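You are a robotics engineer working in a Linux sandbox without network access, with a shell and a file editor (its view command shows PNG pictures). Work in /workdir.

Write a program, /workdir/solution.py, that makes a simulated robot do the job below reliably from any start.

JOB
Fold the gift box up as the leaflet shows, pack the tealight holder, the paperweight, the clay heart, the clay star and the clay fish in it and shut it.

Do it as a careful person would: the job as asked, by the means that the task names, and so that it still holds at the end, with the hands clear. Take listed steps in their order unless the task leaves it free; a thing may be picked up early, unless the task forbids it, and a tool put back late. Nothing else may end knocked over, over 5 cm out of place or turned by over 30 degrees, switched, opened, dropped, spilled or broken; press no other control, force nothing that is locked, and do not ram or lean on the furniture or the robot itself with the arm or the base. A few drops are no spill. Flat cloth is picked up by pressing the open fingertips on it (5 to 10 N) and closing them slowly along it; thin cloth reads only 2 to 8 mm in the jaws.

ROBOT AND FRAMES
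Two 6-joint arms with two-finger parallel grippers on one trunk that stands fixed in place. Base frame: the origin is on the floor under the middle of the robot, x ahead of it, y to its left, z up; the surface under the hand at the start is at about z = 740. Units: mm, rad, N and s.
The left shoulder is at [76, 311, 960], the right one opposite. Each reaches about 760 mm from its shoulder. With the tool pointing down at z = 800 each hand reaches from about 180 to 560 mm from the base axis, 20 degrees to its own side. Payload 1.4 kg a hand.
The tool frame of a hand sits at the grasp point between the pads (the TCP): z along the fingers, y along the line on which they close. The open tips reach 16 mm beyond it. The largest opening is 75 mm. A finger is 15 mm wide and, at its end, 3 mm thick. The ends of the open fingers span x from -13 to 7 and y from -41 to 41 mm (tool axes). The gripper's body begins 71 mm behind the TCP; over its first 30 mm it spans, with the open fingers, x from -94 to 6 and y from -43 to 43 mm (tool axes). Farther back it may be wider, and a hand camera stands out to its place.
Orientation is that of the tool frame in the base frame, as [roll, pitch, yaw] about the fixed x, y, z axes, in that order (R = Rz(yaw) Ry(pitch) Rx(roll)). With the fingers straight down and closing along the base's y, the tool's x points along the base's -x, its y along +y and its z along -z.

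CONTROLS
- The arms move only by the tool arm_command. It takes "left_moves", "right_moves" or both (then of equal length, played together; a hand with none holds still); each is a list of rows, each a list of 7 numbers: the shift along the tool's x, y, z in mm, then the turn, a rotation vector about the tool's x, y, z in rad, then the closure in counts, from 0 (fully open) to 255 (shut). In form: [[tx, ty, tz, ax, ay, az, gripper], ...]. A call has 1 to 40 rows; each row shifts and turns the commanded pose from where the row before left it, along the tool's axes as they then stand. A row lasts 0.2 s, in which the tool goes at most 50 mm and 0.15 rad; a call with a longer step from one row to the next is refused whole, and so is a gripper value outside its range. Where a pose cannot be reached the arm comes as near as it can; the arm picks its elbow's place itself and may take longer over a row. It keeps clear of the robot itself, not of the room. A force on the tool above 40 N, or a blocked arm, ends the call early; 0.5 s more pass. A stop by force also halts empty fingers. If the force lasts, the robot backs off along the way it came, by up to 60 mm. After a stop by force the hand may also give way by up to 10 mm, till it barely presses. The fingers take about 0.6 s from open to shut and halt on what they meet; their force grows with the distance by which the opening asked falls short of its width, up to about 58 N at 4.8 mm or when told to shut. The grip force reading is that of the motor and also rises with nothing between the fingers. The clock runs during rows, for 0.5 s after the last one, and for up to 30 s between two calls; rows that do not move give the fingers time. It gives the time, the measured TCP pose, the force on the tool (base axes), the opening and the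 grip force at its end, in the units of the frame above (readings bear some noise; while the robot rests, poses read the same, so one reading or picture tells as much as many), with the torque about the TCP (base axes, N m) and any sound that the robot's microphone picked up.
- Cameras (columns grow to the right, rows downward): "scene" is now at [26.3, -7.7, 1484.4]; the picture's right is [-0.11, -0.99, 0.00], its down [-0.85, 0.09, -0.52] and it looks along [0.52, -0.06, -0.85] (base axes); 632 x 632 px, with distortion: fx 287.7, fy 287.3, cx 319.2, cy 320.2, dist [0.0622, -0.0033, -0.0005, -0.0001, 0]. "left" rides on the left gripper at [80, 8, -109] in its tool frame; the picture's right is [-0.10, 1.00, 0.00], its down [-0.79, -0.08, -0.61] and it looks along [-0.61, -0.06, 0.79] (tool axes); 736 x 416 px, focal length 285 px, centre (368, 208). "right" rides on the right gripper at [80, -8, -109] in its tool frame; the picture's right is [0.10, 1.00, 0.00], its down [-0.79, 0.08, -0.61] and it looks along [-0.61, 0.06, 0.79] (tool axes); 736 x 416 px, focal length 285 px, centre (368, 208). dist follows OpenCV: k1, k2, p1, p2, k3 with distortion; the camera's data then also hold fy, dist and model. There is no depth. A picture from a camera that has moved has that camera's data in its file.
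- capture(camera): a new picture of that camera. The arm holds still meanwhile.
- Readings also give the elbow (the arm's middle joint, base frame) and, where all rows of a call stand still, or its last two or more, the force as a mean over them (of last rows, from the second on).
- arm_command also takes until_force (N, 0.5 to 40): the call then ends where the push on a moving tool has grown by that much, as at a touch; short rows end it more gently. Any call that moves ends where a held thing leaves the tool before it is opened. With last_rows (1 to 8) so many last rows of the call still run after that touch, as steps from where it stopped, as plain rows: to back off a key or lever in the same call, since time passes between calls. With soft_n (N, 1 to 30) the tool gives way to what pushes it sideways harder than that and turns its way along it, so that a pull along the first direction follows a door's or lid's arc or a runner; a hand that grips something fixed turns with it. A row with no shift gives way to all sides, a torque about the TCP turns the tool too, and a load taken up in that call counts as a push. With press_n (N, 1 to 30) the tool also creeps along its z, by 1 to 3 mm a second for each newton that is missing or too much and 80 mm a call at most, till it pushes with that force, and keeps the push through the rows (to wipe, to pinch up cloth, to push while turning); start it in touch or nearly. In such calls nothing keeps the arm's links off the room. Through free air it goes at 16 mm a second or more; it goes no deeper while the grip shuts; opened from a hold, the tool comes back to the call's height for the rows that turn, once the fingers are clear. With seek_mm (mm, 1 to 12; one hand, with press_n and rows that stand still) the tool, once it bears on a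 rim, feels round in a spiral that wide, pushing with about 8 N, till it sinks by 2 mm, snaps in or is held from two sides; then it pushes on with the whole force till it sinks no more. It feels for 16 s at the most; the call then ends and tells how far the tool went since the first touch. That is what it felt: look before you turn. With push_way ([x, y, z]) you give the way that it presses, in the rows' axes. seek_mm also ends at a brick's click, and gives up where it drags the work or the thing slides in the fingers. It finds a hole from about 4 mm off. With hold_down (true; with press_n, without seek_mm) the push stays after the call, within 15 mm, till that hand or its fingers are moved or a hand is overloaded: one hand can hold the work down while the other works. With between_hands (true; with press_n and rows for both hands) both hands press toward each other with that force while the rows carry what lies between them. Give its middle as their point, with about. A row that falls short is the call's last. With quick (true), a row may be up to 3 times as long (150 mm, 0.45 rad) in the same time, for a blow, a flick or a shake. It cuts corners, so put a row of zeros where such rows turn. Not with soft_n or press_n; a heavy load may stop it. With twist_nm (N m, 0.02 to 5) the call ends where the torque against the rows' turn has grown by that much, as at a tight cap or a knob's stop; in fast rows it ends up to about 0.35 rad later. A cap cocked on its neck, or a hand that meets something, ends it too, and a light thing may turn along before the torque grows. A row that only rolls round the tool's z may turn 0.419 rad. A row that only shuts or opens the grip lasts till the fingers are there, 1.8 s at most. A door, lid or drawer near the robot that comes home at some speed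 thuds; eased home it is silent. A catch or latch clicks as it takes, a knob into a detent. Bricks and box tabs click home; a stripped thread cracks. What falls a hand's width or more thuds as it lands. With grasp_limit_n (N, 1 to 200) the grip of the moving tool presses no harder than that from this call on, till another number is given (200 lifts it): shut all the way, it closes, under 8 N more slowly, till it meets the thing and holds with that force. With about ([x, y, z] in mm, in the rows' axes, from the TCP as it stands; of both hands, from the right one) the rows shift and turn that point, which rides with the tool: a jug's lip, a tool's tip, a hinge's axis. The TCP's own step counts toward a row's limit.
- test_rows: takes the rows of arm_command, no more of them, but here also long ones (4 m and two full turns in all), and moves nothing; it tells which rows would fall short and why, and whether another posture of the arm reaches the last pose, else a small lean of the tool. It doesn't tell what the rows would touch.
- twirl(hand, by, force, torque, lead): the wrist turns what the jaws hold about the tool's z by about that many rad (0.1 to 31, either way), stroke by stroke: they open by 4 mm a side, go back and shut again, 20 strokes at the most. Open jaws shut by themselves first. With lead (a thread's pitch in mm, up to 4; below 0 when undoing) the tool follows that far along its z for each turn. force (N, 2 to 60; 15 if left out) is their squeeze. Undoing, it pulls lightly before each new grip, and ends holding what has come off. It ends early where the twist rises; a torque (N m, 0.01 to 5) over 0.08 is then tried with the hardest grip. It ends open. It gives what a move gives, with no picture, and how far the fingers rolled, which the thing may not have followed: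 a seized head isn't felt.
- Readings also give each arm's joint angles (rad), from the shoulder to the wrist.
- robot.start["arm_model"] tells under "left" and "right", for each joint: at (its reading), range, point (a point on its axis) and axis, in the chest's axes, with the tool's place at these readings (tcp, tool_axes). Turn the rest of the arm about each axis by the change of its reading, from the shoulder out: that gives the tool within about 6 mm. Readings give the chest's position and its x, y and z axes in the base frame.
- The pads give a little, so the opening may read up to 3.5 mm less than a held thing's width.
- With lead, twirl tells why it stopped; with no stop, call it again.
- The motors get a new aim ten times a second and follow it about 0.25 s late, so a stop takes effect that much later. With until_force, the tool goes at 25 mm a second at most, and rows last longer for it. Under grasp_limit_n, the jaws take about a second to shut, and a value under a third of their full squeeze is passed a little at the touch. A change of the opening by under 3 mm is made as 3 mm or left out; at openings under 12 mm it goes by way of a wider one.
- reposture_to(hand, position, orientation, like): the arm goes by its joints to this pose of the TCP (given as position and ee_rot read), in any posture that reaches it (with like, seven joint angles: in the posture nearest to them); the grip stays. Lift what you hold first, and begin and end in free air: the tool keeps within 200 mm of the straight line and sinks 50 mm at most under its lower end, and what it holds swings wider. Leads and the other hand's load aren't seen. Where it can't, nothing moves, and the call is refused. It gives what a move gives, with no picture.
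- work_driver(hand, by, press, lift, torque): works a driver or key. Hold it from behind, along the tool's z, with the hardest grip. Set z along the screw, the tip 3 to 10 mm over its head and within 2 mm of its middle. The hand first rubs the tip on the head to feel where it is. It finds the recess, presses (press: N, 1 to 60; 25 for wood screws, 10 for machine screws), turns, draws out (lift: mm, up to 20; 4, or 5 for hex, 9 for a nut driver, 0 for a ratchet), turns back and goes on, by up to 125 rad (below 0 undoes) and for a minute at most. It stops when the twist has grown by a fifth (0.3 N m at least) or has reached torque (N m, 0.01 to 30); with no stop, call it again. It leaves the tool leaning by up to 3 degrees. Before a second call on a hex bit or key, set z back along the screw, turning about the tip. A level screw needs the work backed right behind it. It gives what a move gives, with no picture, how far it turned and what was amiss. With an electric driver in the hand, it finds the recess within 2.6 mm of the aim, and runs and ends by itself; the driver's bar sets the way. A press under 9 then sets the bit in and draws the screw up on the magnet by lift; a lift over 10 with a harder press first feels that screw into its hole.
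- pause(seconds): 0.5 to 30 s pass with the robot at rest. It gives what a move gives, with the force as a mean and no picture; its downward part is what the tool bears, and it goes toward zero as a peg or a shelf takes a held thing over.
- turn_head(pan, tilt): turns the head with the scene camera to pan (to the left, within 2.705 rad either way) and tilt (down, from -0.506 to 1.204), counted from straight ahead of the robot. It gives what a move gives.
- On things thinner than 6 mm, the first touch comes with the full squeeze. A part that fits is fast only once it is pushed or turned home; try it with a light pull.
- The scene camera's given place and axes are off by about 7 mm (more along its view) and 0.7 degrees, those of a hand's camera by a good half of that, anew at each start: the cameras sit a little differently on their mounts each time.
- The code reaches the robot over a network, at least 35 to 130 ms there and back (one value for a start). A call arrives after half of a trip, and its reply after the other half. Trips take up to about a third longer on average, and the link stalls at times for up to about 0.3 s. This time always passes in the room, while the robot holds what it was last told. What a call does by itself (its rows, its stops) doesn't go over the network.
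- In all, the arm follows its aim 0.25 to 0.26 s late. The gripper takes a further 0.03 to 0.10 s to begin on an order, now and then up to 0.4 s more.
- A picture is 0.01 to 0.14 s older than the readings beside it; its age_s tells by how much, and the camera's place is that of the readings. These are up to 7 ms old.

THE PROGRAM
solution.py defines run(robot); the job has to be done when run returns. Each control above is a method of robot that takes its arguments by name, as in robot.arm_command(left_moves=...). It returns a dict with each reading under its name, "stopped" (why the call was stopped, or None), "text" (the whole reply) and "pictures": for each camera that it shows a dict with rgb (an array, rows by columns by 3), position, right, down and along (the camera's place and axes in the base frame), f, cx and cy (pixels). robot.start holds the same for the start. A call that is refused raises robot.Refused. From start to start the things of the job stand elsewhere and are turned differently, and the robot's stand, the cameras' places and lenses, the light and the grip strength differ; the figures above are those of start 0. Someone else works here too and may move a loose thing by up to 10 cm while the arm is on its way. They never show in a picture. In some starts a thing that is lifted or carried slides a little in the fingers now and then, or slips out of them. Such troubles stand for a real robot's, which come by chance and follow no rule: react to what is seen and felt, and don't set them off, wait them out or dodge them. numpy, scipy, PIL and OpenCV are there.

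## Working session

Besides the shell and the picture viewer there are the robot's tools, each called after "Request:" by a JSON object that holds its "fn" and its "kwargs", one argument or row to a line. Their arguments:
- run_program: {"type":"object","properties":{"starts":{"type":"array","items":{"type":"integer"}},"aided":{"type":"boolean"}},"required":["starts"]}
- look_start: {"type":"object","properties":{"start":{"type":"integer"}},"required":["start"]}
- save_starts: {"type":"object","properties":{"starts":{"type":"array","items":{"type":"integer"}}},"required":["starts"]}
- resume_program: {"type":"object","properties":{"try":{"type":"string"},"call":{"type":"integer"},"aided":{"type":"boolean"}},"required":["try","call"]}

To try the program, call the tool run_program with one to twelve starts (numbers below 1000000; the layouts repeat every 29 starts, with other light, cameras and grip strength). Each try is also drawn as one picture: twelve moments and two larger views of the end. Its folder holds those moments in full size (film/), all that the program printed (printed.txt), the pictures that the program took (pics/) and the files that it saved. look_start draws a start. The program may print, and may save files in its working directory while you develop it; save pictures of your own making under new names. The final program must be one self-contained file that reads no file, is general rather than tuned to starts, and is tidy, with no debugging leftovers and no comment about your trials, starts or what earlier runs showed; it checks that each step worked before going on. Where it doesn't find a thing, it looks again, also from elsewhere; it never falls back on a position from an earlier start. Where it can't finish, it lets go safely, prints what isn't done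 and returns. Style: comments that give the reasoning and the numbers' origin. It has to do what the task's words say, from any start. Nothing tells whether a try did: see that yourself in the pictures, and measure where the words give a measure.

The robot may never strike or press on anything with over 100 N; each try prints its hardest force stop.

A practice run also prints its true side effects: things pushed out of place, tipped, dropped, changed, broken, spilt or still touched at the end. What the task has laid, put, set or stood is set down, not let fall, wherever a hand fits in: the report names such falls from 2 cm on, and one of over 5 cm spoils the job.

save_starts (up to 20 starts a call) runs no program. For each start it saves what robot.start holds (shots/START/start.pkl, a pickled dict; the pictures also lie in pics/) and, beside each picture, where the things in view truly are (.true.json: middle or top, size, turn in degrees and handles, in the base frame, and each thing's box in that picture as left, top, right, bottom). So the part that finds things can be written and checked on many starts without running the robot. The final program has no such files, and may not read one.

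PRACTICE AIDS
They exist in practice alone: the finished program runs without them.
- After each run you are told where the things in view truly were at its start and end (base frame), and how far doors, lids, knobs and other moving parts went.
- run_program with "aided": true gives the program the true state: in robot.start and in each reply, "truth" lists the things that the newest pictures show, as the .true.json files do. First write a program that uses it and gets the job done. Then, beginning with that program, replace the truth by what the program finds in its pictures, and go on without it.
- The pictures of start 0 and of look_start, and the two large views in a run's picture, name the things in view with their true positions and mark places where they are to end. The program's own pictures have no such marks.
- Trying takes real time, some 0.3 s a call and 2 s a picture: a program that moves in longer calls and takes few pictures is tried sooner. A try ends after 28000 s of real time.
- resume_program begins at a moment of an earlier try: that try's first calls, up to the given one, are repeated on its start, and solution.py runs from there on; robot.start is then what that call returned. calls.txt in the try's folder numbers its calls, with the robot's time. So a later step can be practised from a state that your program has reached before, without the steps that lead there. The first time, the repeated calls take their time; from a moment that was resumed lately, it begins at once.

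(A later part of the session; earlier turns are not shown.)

```bash
cd /workdir; cat src/6lid.py; cat tmp/off.py
```

```text
# -------------------------------------------------------------------- the lid

class Job(Folder):
    def __init__(self, robot):
        super().__init__(robot)
        self.pinched = set()

    def touch(self, axes, place, force=(0, 0, 0), opening=0.0):
        """The Aim that has the point between the fingertips at a place."""
        return pushing(Aim(self.box @ frame(axes, place - axes @ TIP), opening), self.box[:3, :3] @ force)

    def lid_push(self, first, last):
        """Aims that come from behind and push the lid on; the angles are those of back wall and lid together."""
        axes, lid = stance(180, -15, -40), min(self.angles["lid"], first)

        def aim(total, off=0):
            back = min(total - lid, 90)
            if total < 58:
                # The lid still overhangs, so its end rides on the finger's side.
                point, _, inward = underside("lid", LID, back=back, lid=total - back)
                point, reach = point + 24 * axes[:, 2] - 6 * axes[:, 1], LID
            else:
                # The fingertip moves toward the crease to leave the lid's end to the other hand.
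                reach = np.interp(total, [95, 125], [140, 100])
                point, _, inward = underside("lid", reach, back=back, lid=total - back)
                point = point - 1.5 * inward
            return self.touch(axes, point - off * FRONT, (off == 0) * MOMENT / reach * inward)

        return [aim(first, 60), aim(first, 25)], [aim(total) for total in np.linspace(first, last, int((last - first) / 9) + 2)]

    def back_plans(self):
        """The jaws take the flap flat and hoist the lid by it; then the fingertips can push from behind."""
        def aim(back, flap, opening, off=0):
            point, onward, inward = underside("flap", 20, back=back, flap=flap)
            axes = about("x", 90 - back - max(flap, 60)) @ stance(180, -25)
            return self.touch(axes, point + CARD / 2 * inward + off * onward, opening=opening)

        rest = self.angles["flap"]
        take = [aim(0, rest, 50, 45), aim(0, rest, 50), aim(0, rest, 25)] + [aim(0, 60, 0)] * 4
        hoist = [aim(back, 60, 0) for back in np.linspace(6, 50, 8)]
        drop = [aim(24, 60, 0), aim(24, 60, 50), aim(24, 60, 50), aim(24, 60, 50, 45)]
        near, push = self.lid_push(max(17, self.angles["back"] + self.angles["lid"]), 112)
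        leave = [Aim(aim.pose, 0) for aim in sum(self.lid_push(55, 112), [])[::-1]]
        plan = self.rate(self.right, [near] * (self.angles["back"] > 12) + [take, hoist, drop, near, push, leave])
        # Once the lid is up, the box cannot be slid any more; so there has to be room to shut it, too.
        yield plan._replace(margin=min(plan.margin, self.rate(self.right, self.lid_push(112, 140)).margin, self.choose(self.tuck_plans)[0]))

    def raise_back(self, attempt):
        # The left hand holds the floor down at the three spots that are farthest from the items.
        items = np.vstack([item_balls(item) for item in self.items.values()])
        spots = sorted(product(range(-45, 46, 15), range(-10, 41, 10)),
                       key=lambda spot: -min(22, apart(as_balls([carry(self.box, [*spot, 13])], 0), items)) + norm(np.subtract(spot, (0, 30))) / 20)
        arm, holder, (*_, take, hoist, drop, near, push, leave) = self.begin(self.back_plans, spots[:3], -14 * UP)
        if self.angles["back"] <= 12:
            self.move(arm, take[1:], 12, grasp_limit_n=30)
            self.move(arm, hoist, 12)
            self.wait(3)
            self.move(arm, drop, 14)
            self.angles.update(back=14, lid=4)
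            self.travel(arm, near[0])
        self.move(arm, near[1:], 14)
        self.move(arm, push, 10)
        self.wait(3)
        note(self, "pushed", arm, push[-1])  # DEV
        self.move(arm, leave, 20)
        self.angles.update(back=42, lid=6)
        self.let_go(holder)

    def straddle(self, lean, lid, flap, off=0.0):
        """The Aim that has one fingertip on the flap, with the push that both creases take, and the
        other just over the lid, so that the lid cannot slip up and away."""
        reach = 27
        upper, _, down = underside("lid", LID - 20, back=90, lid=lid)
        lower, onward, inward = underside("flap", reach, back=90, lid=lid, flap=flap)
        upper = upper - np.interp(flap, [50, 90], [9, 4]) * down
        axes = stance(180, 0, np.degrees(np.arctan2(upper[2] - lower[2], lower[1] - upper[1]))) @ about("y", lean)
        push = MOMENT / reach * np.clip((flap - 35) / 55, 0, .9)
        drag = (MOMENT - push * (reach + LID * np.cos(np.radians(flap)))) / (LID * np.sin(np.radians(flap)))
        return self.put(axes, lower - off * axes[:, 2], norm(lower - upper), FRONT, (off == 0) * (push * inward + drag * onward))

    def tuck_plans(self, bend=103):
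        """The left hand's part in shutting the lid. From 97 degrees on, the flap's edge clears the front wall;
        bent much farther, the flap would lose the spring that holds the lid shut."""
        flap, steep, top = np.clip(self.angles["flap"], 40, 70), stance(180, 0, 45), np.array([0, 80.5, 54])
        # High up, the hand reaches far only with its wrist leaning toward the robot.
        for lean in (0, -12, -24):
            def flush(lid, lean_y, opening, force):
                point, _, inward = underside("lid", LID - 24, back=90, lid=lid)
                return self.put(stance(180, 0, lean_y) @ about("y", lean), point, opening, -FRONT, force * inward)

            hover = self.straddle(lean, 48, flap, 25)
            hold = [self.touch(steep, top + 12 * UP), self.touch(steep, top, -14 * UP)]
            rise = [self.touch(steep, top + 5 * UP), self.touch(steep, top + [0, 45, 20]),
                    self.touch(stance(180, lean, 25), top + [0, 60, 120], opening=hover.opening), hover]
            meet = [self.straddle(lean, 48, flap), self.straddle(lean, 56, flap + 8)]
            tuck = [self.straddle(lean, lid, angle) for lid, angle in (
                (59, max(62, flap + 12)), (61, 78), (63, 90), (65, bend - 3), (68, bend), (71, bend), (74, bend), (78, bend - 2))]
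            home = [flush(78, 28, 45, 3), flush(79, 18, 60, 3), flush(80, 8, OPEN, 3.5), flush(86, 8, OPEN, 3.5), flush(90, 8, OPEN, 3.5)]
            yield self.rate(self.left, [hold, rise[:3], rise[3:], meet, tuck, home], abs(lean) / 3)

    def shut_lid(self, attempt):
        """The right hand pushes the lid over while the left holds the front wall. The left then takes the lid
        over by its flap, and the right backs the box up while the flap is bent in behind the front wall."""
        left, right = self.left, self.right
        hold, rise, hover, meet, tuck, home = self.choose(lambda: self.tuck_plans(103 + 3 * attempt))[1][0].parts
        near, push = self.lid_push(max(50, self.angles["back"] + self.angles["lid"]), 140)
        self.travel_together({left: hold[0], right: near[0]})
        self.check_box()
        self.press(left, hold[1])
        self.move(right, near[1:], 14)
        self.move(right, push, 10)
        note(self, "pushed", right, push[-1])  # DEV
        self.move(left, rise + hover, 16)
        self.move(left, meet, 7)
        note(self, "met", left, meet[-1])  # DEV
        planned, behind, wall = self.box, stance(180, -15, -40), np.array([0, -90, 47.])
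        backing = self.touch(behind, wall)
        self.move(right, [self.touch(behind, np.array(place)) for place in ([0, -60, 135.], [0, -115, 90.], wall - 25 * FRONT)]
                  + [pushing(backing, 1.5 * self.box[:3, 1])], 14)

        def backed(aim, step):
            """The right hand meets the left one's push, and tells where the box has got to."""
            push = max(1, -aim.push[:3] @ self.box[:3, 1])
            self.play({left: self.track(left, aim, step), right: self.track(right, pushing(backing, push * self.box[:3, 1]), step)})
            self.box = self.box @ frame(origin=(carry(inv(self.box) @ right.pose, TIP)[1] - wall[1]) * FRONT)

        def followed(aim):
            return aim._replace(pose=self.box @ inv(planned) @ aim.pose)

        extra = np.zeros(3)
        for aim in tuck:
            backed(pushing(followed(aim), extra), 4)
            extra = left.make_up(extra, followed(aim), 3, np.diag([0, 1, 1]))
            note(self, "tuck", left, followed(aim), extra)  # DEV
        backed(Aim(left.aim, left.opening, .7 * home[0].push), 6)
        self.move(left, [followed(aim) for aim in home[:-1]], 5)
        self.steer(left, [followed(home[-1])] * 2, 3, self.box[:3, 0], 5)
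        self.wait(3)
        self.angles.update(back=88, lid=92, flap=88)
        self.let_go(left)
        self.move(right, self.touch(behind, wall + [0, -25, 20]), 10)

    def shut(self):
        ajar = [{"back": back, "lid": lid, "flap": flap} for back, lid in (
            (0, 0), (14, 4), (28, 5), (42, 6), (48, 20), (48, 34), (52, 48), (70, 55), (85, 65), (88, 78)) for flap in (40, 55, 70)]
        guesses = ajar[9:] + [{"back": 88, "lid": 92, "flap": 88}]
        self.achieve("fold the back wall up", lambda attempt: self.angles["back"] + self.angles["lid"] > 35, self.raise_back, ajar[:15])
        self.achieve("shut the lid", lambda attempt: self.angles["back"] > 80 and self.angles["back"] + self.angles["lid"] > 174,
                     self.shut_lid, guesses)

    def steps(self):
        """The leaflet's steps in their order. The items go in before the back wall comes up, as the lid
        would then stand in their way."""
        steps = [("find the blank", self.survey)]
        steps += [(f"find the {arm.name} arm's errors", partial(self.calibrate, arm)) for arm in self.arms.values()]
        steps += [("look at the blank", self.look), ("slide the blank into reach", self.centre)]
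        steps += [(f"fold the {name} up", partial(self.fold_up, name, 150, 76)) for name in ("near side", "far side")]
        steps += [(f"fold the {side} {end} ear in", partial(self.fold_ear, f"{side} {end} ear"))
                  for end in ("front", "back") for side in ("near", "far")]
        steps += [("roll the front wall", self.fold_front)]
        # The wings lean in, so that they find their way; the flap stays springy, so that it holds the lid shut.
        steps += [(f"fold the {name} up", partial(self.fold_up, name, angle, enough))
                  for name, angle, enough in (("far wing", 158, 88), ("near wing", 158, 86), ("flap", 95, 35))]
        steps += [(f"pack the {name}", partial(self.pack, name)) for name in ITEMS]
        return steps + [("shut the box", self.shut)]
"""helpers: a Job rebuilt offline from a state file"""
import pickle, glob, sys
src = ''.join(open(f).read() for f in sorted(glob.glob('/workdir/src/[1-6]*.py'))) + open('/workdir/src/dev.py').read().replace('def print(*a): pass','')
exec(compile(src,'sol','exec'))
def log(*a): print(*a)
class R0:
    class Refused(Exception): pass
    def __init__(s): s.start=pickle.load(open(sorted(glob.glob('/workdir/shots/*/start.pkl'))[0],'rb')); s.n=0
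def job(run,index):
    j=Job(R0()); load(j,run,index); return j
def lead(arm,aim):
    q=arm.solve(aim.pose,None,aim.push)[0]; w,sh=arm.wind_up(q,aim.push); a,b=arm.chain(q)[0],arm.chain(q+w)[0]
    return f"dist {norm(a[:3,3]-b[:3,3]):.0f} ang {norm(turn_of(inv(a)@b)):.2f} share {sh:.2f} lead {np.round(w*100)} q {np.round(q*10)}"
```

```bash
cd /workdir; grep -h '!!' runs/07[2-7]*/out.txt | grep -v '!! miss' | cut -c1-420 | awk '!s[substr($0,14,60)]++' | head -20; cat dev/x3.py | head -40; cat dev/s dev/o
```

```text
  !! 326.9 stopped in row 12 (left hand): the arm was blocked (hand on something outside); the commanded pose is now the measured one []
  !! 480.1 stopped in row 12 (left hand): the arm was blocked; the commanded pose is now the measured one []
  !! 363.1 stopped in row 11 (left hand): the arm was blocked (hand on something outside); the commanded pose is now the measured one []
  !! 580.0 None ['left hand out of reach, approached as far as the arm can: row 5 (row 5: the arm would meet the other arm; short by 21.0 mm and 0.035 rad)']
  !! 736.4 None ['right hand out of reach, approached as far as the arm can: row 11 (row 11: the arm would meet the other arm; short by 3.0 mm and 0.017 rad)']
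  !! 387.0 stopped in row 1 (left hand): the arm was blocked (hand on something outside); the commanded pose is now the measured one []
  !! 428.8 stopped in row 12 (right hand): the arm was blocked (hand on something outside); the commanded pose is now the measured one []
  !! 733.2 stopped in row 1 (right hand): the arm was blocked (hand on something outside); the commanded pose is now the measured one []
  !! 704.5 stopped in row 13 (left hand): the arm was blocked (hand on something outside); the commanded pose is now the measured one []
  !! 1056.3 stopped in row 13 (left hand): the arm was blocked (hand on something outside); the commanded pose is now the measured one []
  !! 66.2 stopped in row 1 (left hand): the arm was blocked (hand on something outside); the commanded pose is now the measured one []
  !! 109.8 stopped in row 1 (left hand): the arm was blocked; the commanded pose is now the measured one []
  !! 18.8 stopped in row 2 (left hand): the arm was blocked (hand on something outside); the commanded pose is now the measured one []
def _steps(j):
    S = Job.real_steps(j)
    def rakes():
        for n in ITEMS:
            for _ in range(2):
                if n in j.items and min(norm((j.items[n].middle - a.points[0])[:2]) for a in j.arms.values()) > 665:
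                    j.attempt(lambda: j.rake(n)); log('  now', n in j.items and j.items[n].middle)
    return S[:7] + S[12:15] + [('top', lambda: j.lift_edge('top')), ('rakes', rakes)]
Job.real_steps = Job.steps; Job.steps = _steps
#!/usr/bin/env python
"""s RUN: one summary per start"""
import sys, glob, re
for d in sorted(glob.glob(f'/workdir/runs/{sys.argv[1]}*'), key=lambda d: int(d.split('start')[1])):
    try: L = open(d + '/out.txt').read().split('\n')
    except OSError: print(d, 'no log'); continue
    out, step, looks, times = [], None, {}, ''
    for l in L:
        m = re.match(r'== (\d+) .*call (\d+), (\d+) s, real (\d+), near (-?\d+)', l)
        if m:
            if int(m[5]) < 0: out.append(f'{step}:near{m[5]}')
            step = int(m[1]); looks[step] = 0; times = f'{m[3]}s/{m[4]}r'
        elif l.startswith(' look'):
            looks[step] += 1
            e = re.search(r'err \[ *(-?[\d.]+) +(-?[\d.]+) *\] (-?[\d.]+)', l)
            if e and (max(abs(float(e[1])), abs(float(e[2]))) > 3 or abs(float(e[3])) > 2.5): out.append(f'{step}:err{e[1]},{e[2]},{e[3]}')
        elif l.startswith('TROUBLE'): out.append(f'{step}:T[{l[8:48]}]')
        elif '!! miss' in l: out.append(f'{step}:miss')
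        elif 'thud' in l: out.append(f'{step}:thud')
        elif 'left the tool' in l: out.append(f'{step}:left')
        elif l.startswith('== '): out.append(l[3:130])
    o = []
    for x in out:
        if o and o[-1][0] == x: o[-1][1] += 1
        else: o.append([x, 1])
    usual = {3: 1, 4: 1, 5: 2, 6: 2, 11: 5, 12: 2, 13: 2, 14: 2, 20: 2}
    print(d.split('_')[-1], times, 'looks', ' '.join(f'{k}:{v}' for k, v in looks.items() if k > 2 and v != usual.get(k, 1)), '|', ' '.join(x + (f'x{n}' if n > 1 else '') for x, n in o[:14] + o[14:][-1:]))
#!/bin/bash
# o [RUN]: dev log of the last (or given) run
if [ -n "$1" ]; then d=$(ls -d /workdir/runs/$1* | tail -1); else d=$(ls -d /workdir/runs/* | tail -1); fi; date +%H:%M; cat $d/out.txt; tail -8 $d/printed.txt
```

```bash
cd /workdir; cat tmp/mock.py; cat tmp/n2.py; sed -n 1,90p src/2see.py
```

```text
"""Offline dry run of the planners on all layouts: ideal arms, ideal outcomes."""
import sys, pickle, glob, json, time, traceback
src = ''.join(open(f).read() for f in sorted(glob.glob('/workdir/src/[1-6]*.py')))
OUT=[]
def log(*a): OUT.append(' '.join(str(x) for x in a))
def note(*a,**k): pass
def changes(*a): return ''
def keep(*a): pass
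def seen(*a): pass
def true_item(*a): return ''
exec(compile(src,'sol','exec')); open('/workdir/tmp/sol_cat.py','w').write(src)
np.set_printoptions(precision=1,suppress=True,linewidth=200)
LAY=pickle.load(open('/workdir/tmp/layouts2.pkl','rb'))
def shape(name,yaw):
    g=np.stack(np.meshgrid(*[np.arange(-40,40.1,1.5)]*2),-1).reshape(-1,2); x,y=g.T; r=np.hypot(x,y); t=np.arctan2(y,x)
    m={'tealight holder':r<27.5,'paperweight':r<24.5,'clay heart':(r<22),'clay star':r<19+6*np.cos(5*t),'clay fish':(x/31)**2+(y/14)**2<1}[name]
    return g[m]@about('z',yaw)[:2,:2].T
class Fake:
    class Refused(Exception): pass
    def __init__(s,start): s.start=start; s.t=0; s.n=0; s.held={}
    def rep(s,rows=0):
        s.t+=.5+.2*rows; s.n+=1
        r=dict(time=s.t,text='time',stopped=None)
        for a in s.job.arms.values():
            p=a.chain(a.aim_joints)[0]; n=a.name
            gap=max(a.opening,s.held.get(a,0))
            r.update({n+'_joint angles':np.insert(a.aim_joints,2,0),n+'_position':p[:3,3],n+'_ee_rot':Rotation.from_matrix(p[:3,:3]).as_euler('xyz'),n+'_finger_gap':gap,n+'_ft_force':[0,0,0],n+'_finger_force':10*(gap>a.opening)})
        return r
    def arm_command(s,left_moves=(),right_moves=(),**k): return s.rep(max(len(left_moves),len(right_moves)))
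    def pause(s,seconds): s.t+=seconds; return s.rep()
    def turn_head(s,**k): return s.rep()
    def reposture_to(s,**k): return s.rep()
class M(Job):
    def survey(s):
        v=View(s.robot.start['pictures']['scene']); f=find_blank(v); L=s.L
        s.box=on_table(L['box'][0],L['box'][1],np.radians(L['box'][2]))
        s.table=Table.__new__(Table); s.table.rim=np.array(s.table.cells([(L['edge'],-620),(L['edge'],620),(L['edge']+560,620),(L['edge']+560,-620)]),np.float32)
        s.table.leaflet=on_table(L['leaf'],np.mean(L['leafy']),0); s.table.half_width=212
        s.items={k:Item(np.array([p[0],p[1],TABLE]),shape(k,p[2])) for k,p in L['items'].items()}
        s.park()
    def calibrate(s,arm):
        for pose in s.viewpoints(arm): s.travel(arm,Aim(pose,OPEN))
        s.park(arm)
    def look(s,g=None): s.park()
    def box_moved(s): return False
    def rake(s,name):
        super().rake(name); i=s.items[name]; a=s.left if i.middle[1]>0 else s.right; s.items[name]=i._replace(middle=i.middle+70*unit((a.points[0]-i.middle)*[1,1,0])); s.last=None; log('  SLIDE rake',name)
    def picture(s,c): return None
    def view(s,a=None): return None
    def find(s,view,name,near=None): return s.items[name]
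    def pinch(s,name,level):
        s.robot.held={a:58 if name=='top' else length_of(name) for a in s.arms.values()}; s.robot.held={a:v+8 for a,v in s.robot.held.items()}
        s.robot.held={(s.right if 'wing' in name or name=='flap' else s.left):s.robot.held[s.left]}
        try: super().pinch(name,level)
        finally: s.robot.held={}
    def arc(s,name,angle,*a): super().arc(name,angle,*a); s.angles[name]={150:84,158:93,95:52}.get(angle,88)
    def fold_ear(s,ear):
        s.ear=ear; super().fold_ear(ear)
    def attempt(s,action,g=({},)):
        super().attempt(action,g)
        if getattr(s,'ear',None) in g[0]: s.angles[s.ear]=85
    def prise_top(s): super().prise_top(); s.angles.update(top=32,inner=8)
    def crease_top(s): super().crease_top(); s.angles.update(top=80,inner=12)
    def hoist_front(s): super().hoist_front(); s.angles.update(front=24)
    def roll_front(s): super().roll_front(); s.angles.update(front=89,top=88,inner=91)
    def shut_lid(s,a): super().shut_lid(a)
    def slide(s,goal):
        log('  SLIDE',goal[:2,3]); b=s.box; super().slide(goal)
        for k,i in s.items.items():
            if i.middle[2]>TABLE: s.items[k]=i._replace(middle=carry(goal@inv(b),i.middle))
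    def plan_move(s,name,*a):
        s.last=r=super().plan_move(name,*a); s.robot.held={r[0].arm:r[0].parts[1]}; return r
    def shift(s,name,outline,boxed=False):
        try: super().shift(name,outline,boxed)
        finally: s.robot.held={}
        if not s.last: return
        plan,place=s.last; m=place.pose@inv(plan.parts[0].pose); i=s.items[name]
        s.items[name]=Item(carry(m,i.middle),i.footprint@m[:2,:2].T); log('  SHIFT',name,i.middle[:2],'->',s.items[name].middle[:2],'tilt',round(np.degrees(np.arccos(min(1,-place.pose[2,2])))))
RealView=View
def View(p,c=None): return RealView(p,c) if p is not None else None
def print(*a): log('PRINT',*a)
import builtins
def go(n,verbose,upto=None,skip=()):
    OUT.clear(); f=Fake(pickle.load(open(f'/workdir/shots/{n}/start.pkl','rb'))); j=M(f); f.job=j; j.L=LAY[n]; t0=time.time()
    try:
        for i,(name,step) in list(enumerate(j.steps()))[:upto]:
            if i in skip: continue
            log(f'== {i} {name} t {f.t:.0f} calls {f.n} cpu {time.time()-t0:.0f} near {getattr(j,"nearest",0):.0f}'); j.nearest=999; step()
        res='OK'
    except Trouble as e: res=f'FAIL at {name}: {e}'
    except Exception: res=traceback.format_exc()[-700:]
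    builtins.print(n,LAY[n]['box'],LAY[n]['edge'],LAY[n]['leaf'],res,f't {f.t:.0f} cpu {time.time()-t0:.0f}',flush=True)
    for l in OUT:
        if verbose or any(k in l for k in ('SLIDE','TROUBLE','!!','near -')) or 'SHIFT' in l and not l.endswith('tilt 0'): builtins.print('   ',l,flush=True)
    return j
if __name__=='__main__':
    v=sys.argv[1]=='v'
    for n in sys.argv[2:]: go(int(n),v)
import sys; Y=float(sys.argv[1]); sys.argv=['x']
exec(open('/workdir/tmp/mock.py').read().replace("if __name__=='__main__':","if 0:"))
f=Fake(pickle.load(open(f'/workdir/shots/18/start.pkl','rb'))); j=M(f); f.job=j; j.L=dict(LAY[18],edge=150,leaf=800); j.survey(); j.items={}
xs=range(350,431,12); builtins.print(' '*12,*[f'{x:>14}' for x in xs])
def row(name,pl,*h):
    o=[]
    for x in xs:
        j.box=on_table(x,Y,0); m,P=j.choose(pl,*h); o.append(f"{P[0].arm.name[0]}{P[0].margin:.0f}/{P[0].score:.0f}"+(f"h{P[1].margin:.0f}/{P[1].arm.wind_up(P[1].arm.solve(P[1].parts.pose)[0],P[1].parts.push)[1]*21 if P[1].parts else 0:.0f}" if len(P)>1 else ''))
    builtins.print(f'{name:12}',*[f'{v:>14}' for v in o],flush=True)
for n,sx in(('near side',1),('far side',-1)):
    row('p '+n,lambda:j.pinch_plans(n),*hold_for(n)); row('a '+n,lambda:j.arc_plans(n,150),*hold_for(n)); j.angles[n]=84
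for e in('front','back'):
  for n in('near','far'):
    k=f'{n} {e} ear'; row(k[:12],lambda:j.ear_plans(j.left if e=='front' else j.right,k,148 if e=='front' else 162),[(0, -200), (0, -160)] if e=='front' else [(0, 112), (0, 70)]); j.angles[k]=86
row('p top',lambda:j.pinch_plans('top'),*hold_for('top')); row('prise',j.prise_plans,[(x, 108) for x in (-15, -5, -25)]); j.angles.update(top=32,inner=8)
row('crease',j.crease_plans,*hold_for('top')); j.angles.update(top=80); row('hoist',j.hoist_plans,*hold_for('top')); j.angles.update(front=24); row('roll',j.roll_plans,*hold_for('top')); j.angles.update(front=89,top=88,inner=91)
for n,sx in(('far wing',-1),('near wing',1)):
    row('p '+n,lambda:j.pinch_plans(n),*hold_for(n)); row('a '+n,lambda:j.arc_plans(n,158),*hold_for(n)); j.angles[n]=94
row('p flap',lambda:j.pinch_plans('flap'),*hold_for('flap')); row('a flap',lambda:j.arc_plans('flap',95),*hold_for('flap'))


# ------------------------------------------------------------------ the box

# Box frame: origin under the middle of the floor, y toward the double front wall,
# x toward the far side. All sizes are measured on the flat blank.
CARD = 2.7
SIDE_X, SIDE_EDGE, EAR_Y, EAR_END = 96.5, 147.6, 83.3, 142.5
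WALL_Y, TOP_Y, INNER_Y, INNER_EDGE = 86.7, 137.7, 144.5, 192.8
LID_END, FLAP_EDGE, WING_X, WING_EDGE = -300.8, -344.2, 92.3, 135.1

HALF_OUTLINE = [
    [(0, INNER_EDGE), (38, INNER_EDGE)], [(40, 195.8), (69, 195.8)], [(71, INNER_EDGE), (91, INNER_EDGE), (93.8, 145)],
    [(99, EAR_END), (135.6, EAR_END), (145.7, 122.4), (145.7, 84)], [(SIDE_EDGE, 83), (SIDE_EDGE, -83)],
    [(145.7, -84), (145.7, -122.4), (135.6, -EAR_END), (104, -EAR_END)],
    [(109.9, -152), (124, -170), (WING_EDGE, -191.6), (WING_EDGE, -278), (92.7, -294.9)],
    [(87.3, -302), (75.7, FLAP_EDGE), (0, FLAP_EDGE)], [(36, 77.1), (73, 77.1), (73, 81.5), (36, 81.5), (36, 77.1)]]


def blank_outline():
    """Points every 4 mm along the flat blank's outline and slots, with their outward normals."""
    points, normals = [], []
    for line in HALF_OUTLINE:
        for a, b in zip(np.array(line[:-1], float), np.array(line[1:], float)):
            length = norm(b - a)
            along, count = (b - a) / length, int((length - 3) // 4)
            for i in range(count):
                x, y = a + along * (2 + (i + .5) / count * (length - 4))
                points += [(x, y, CARD), (-x, y, CARD)]
                normals += [(-along[1], along[0], 0), (along[1], along[0], 0)]
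    return np.array(points), np.array(normals)


OUTLINE, OUTWARD = blank_outline()

# A panel: what it hangs on, the middle of its crease, the way it extends when flat, and its corners.
Panel = namedtuple("Panel", "parent hinge out corners")


def panel_table():
    def strip(parent, y, half, end, end_half):
        return Panel(parent, (0, y), (0, np.sign(y)), [(-half, y), (half, y), (end_half, end), (-end_half, end)])

    panels = {"front": strip("floor", WALL_Y, 96, TOP_Y, 96), "top": strip("front", TOP_Y, 96, INNER_Y, 94),
              "inner": strip("top", INNER_Y, 93.8, INNER_EDGE, 91), "back": strip("floor", -WALL_Y, 96, -TOP_Y, 96),
              "lid": strip("back", -TOP_Y, WING_X, LID_END, WING_X), "flap": strip("lid", LID_END, 87.3, FLAP_EDGE, 75.7)}
    for name, sx in (("far", 1), ("near", -1)):
        panels[name + " side"] = Panel("floor", (sx * SIDE_X, 0), (sx, 0), np.array(
            [(SIDE_X, -EAR_Y), (SIDE_EDGE, -EAR_Y), (SIDE_EDGE, EAR_Y), (SIDE_X, EAR_Y)]) * [sx, 1])
        panels[name + " wing"] = Panel("lid", (sx * WING_X, -235), (sx, 0), np.array(
            [(WING_X, -142), (109.9, -152), (124, -170), (WING_EDGE, -191.6), (WING_EDGE, -278), (WING_X, -295)]) * [sx, 1])
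        for end, sy in (("front", 1), ("back", -1)):
            panels[f"{name} {end} ear"] = Panel(name + " side", (sx * 122, sy * EAR_Y), (0, sy), np.array(
                [(99, EAR_Y), (145.7, EAR_Y), (145.7, 122.4), (135.6, EAR_END), (99, EAR_END)]) * [sx, sy])
    panels["floor"] = Panel(None, (0, 0), (0, 0), [(-SIDE_X, -WALL_Y), (SIDE_X, -WALL_Y), (SIDE_X, WALL_Y), (-SIDE_X, WALL_Y)])
    return {name: Panel(parent, np.r_[hinge, CARD / 2], np.r_[out, 0.], np.c_[corners, np.full(len(corners), CARD / 2)])
            for name, (parent, hinge, out, corners) in panels.items()}


PANELS = panel_table()


def panel_pose(name, angles):
    """What the folds (degrees, by panel) do to a panel's points, in the box frame."""
    parent, hinge, out, _ = PANELS[name]
    if parent is None:
        return np.eye(4)
    axes = turn(np.radians(angles[name]) * np.cross(out, UP))
    return panel_pose(parent, angles) @ frame(axes, hinge - axes @ hinge)


def length_of(name):
    panel = PANELS[name]
    return ((panel.corners - panel.hinge) @ panel.out).max()


def underside(name, reach, along=0.0, **angles):
    """A point on a panel's outer face, `reach` from its crease and `along` it; the way that the panel
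    extends; and the way into it. Panels that are not named lie flat."""
    panel, pose = PANELS[name], panel_pose(name, {**dict.fromkeys(PANELS, 0), **angles})
    point = panel.hinge * [1, 1, 0] + reach * panel.out + along * np.abs(np.cross(panel.out, UP))
    return carry(pose, point), pose[:3, :3] @ panel.out, pose[:3, 2]


def rims(angles):
    """Points every 12 mm along the rims of all panels."""
    corners = [carry(panel_pose(name, angles), panel.corners) for name, panel in PANELS.items()]
    return np.vstack([np.linspace(a, b, int(norm(b - a) / 12) + 2) for c in corners for a, b in zip(c, np.roll(c, 1, 0))])
```

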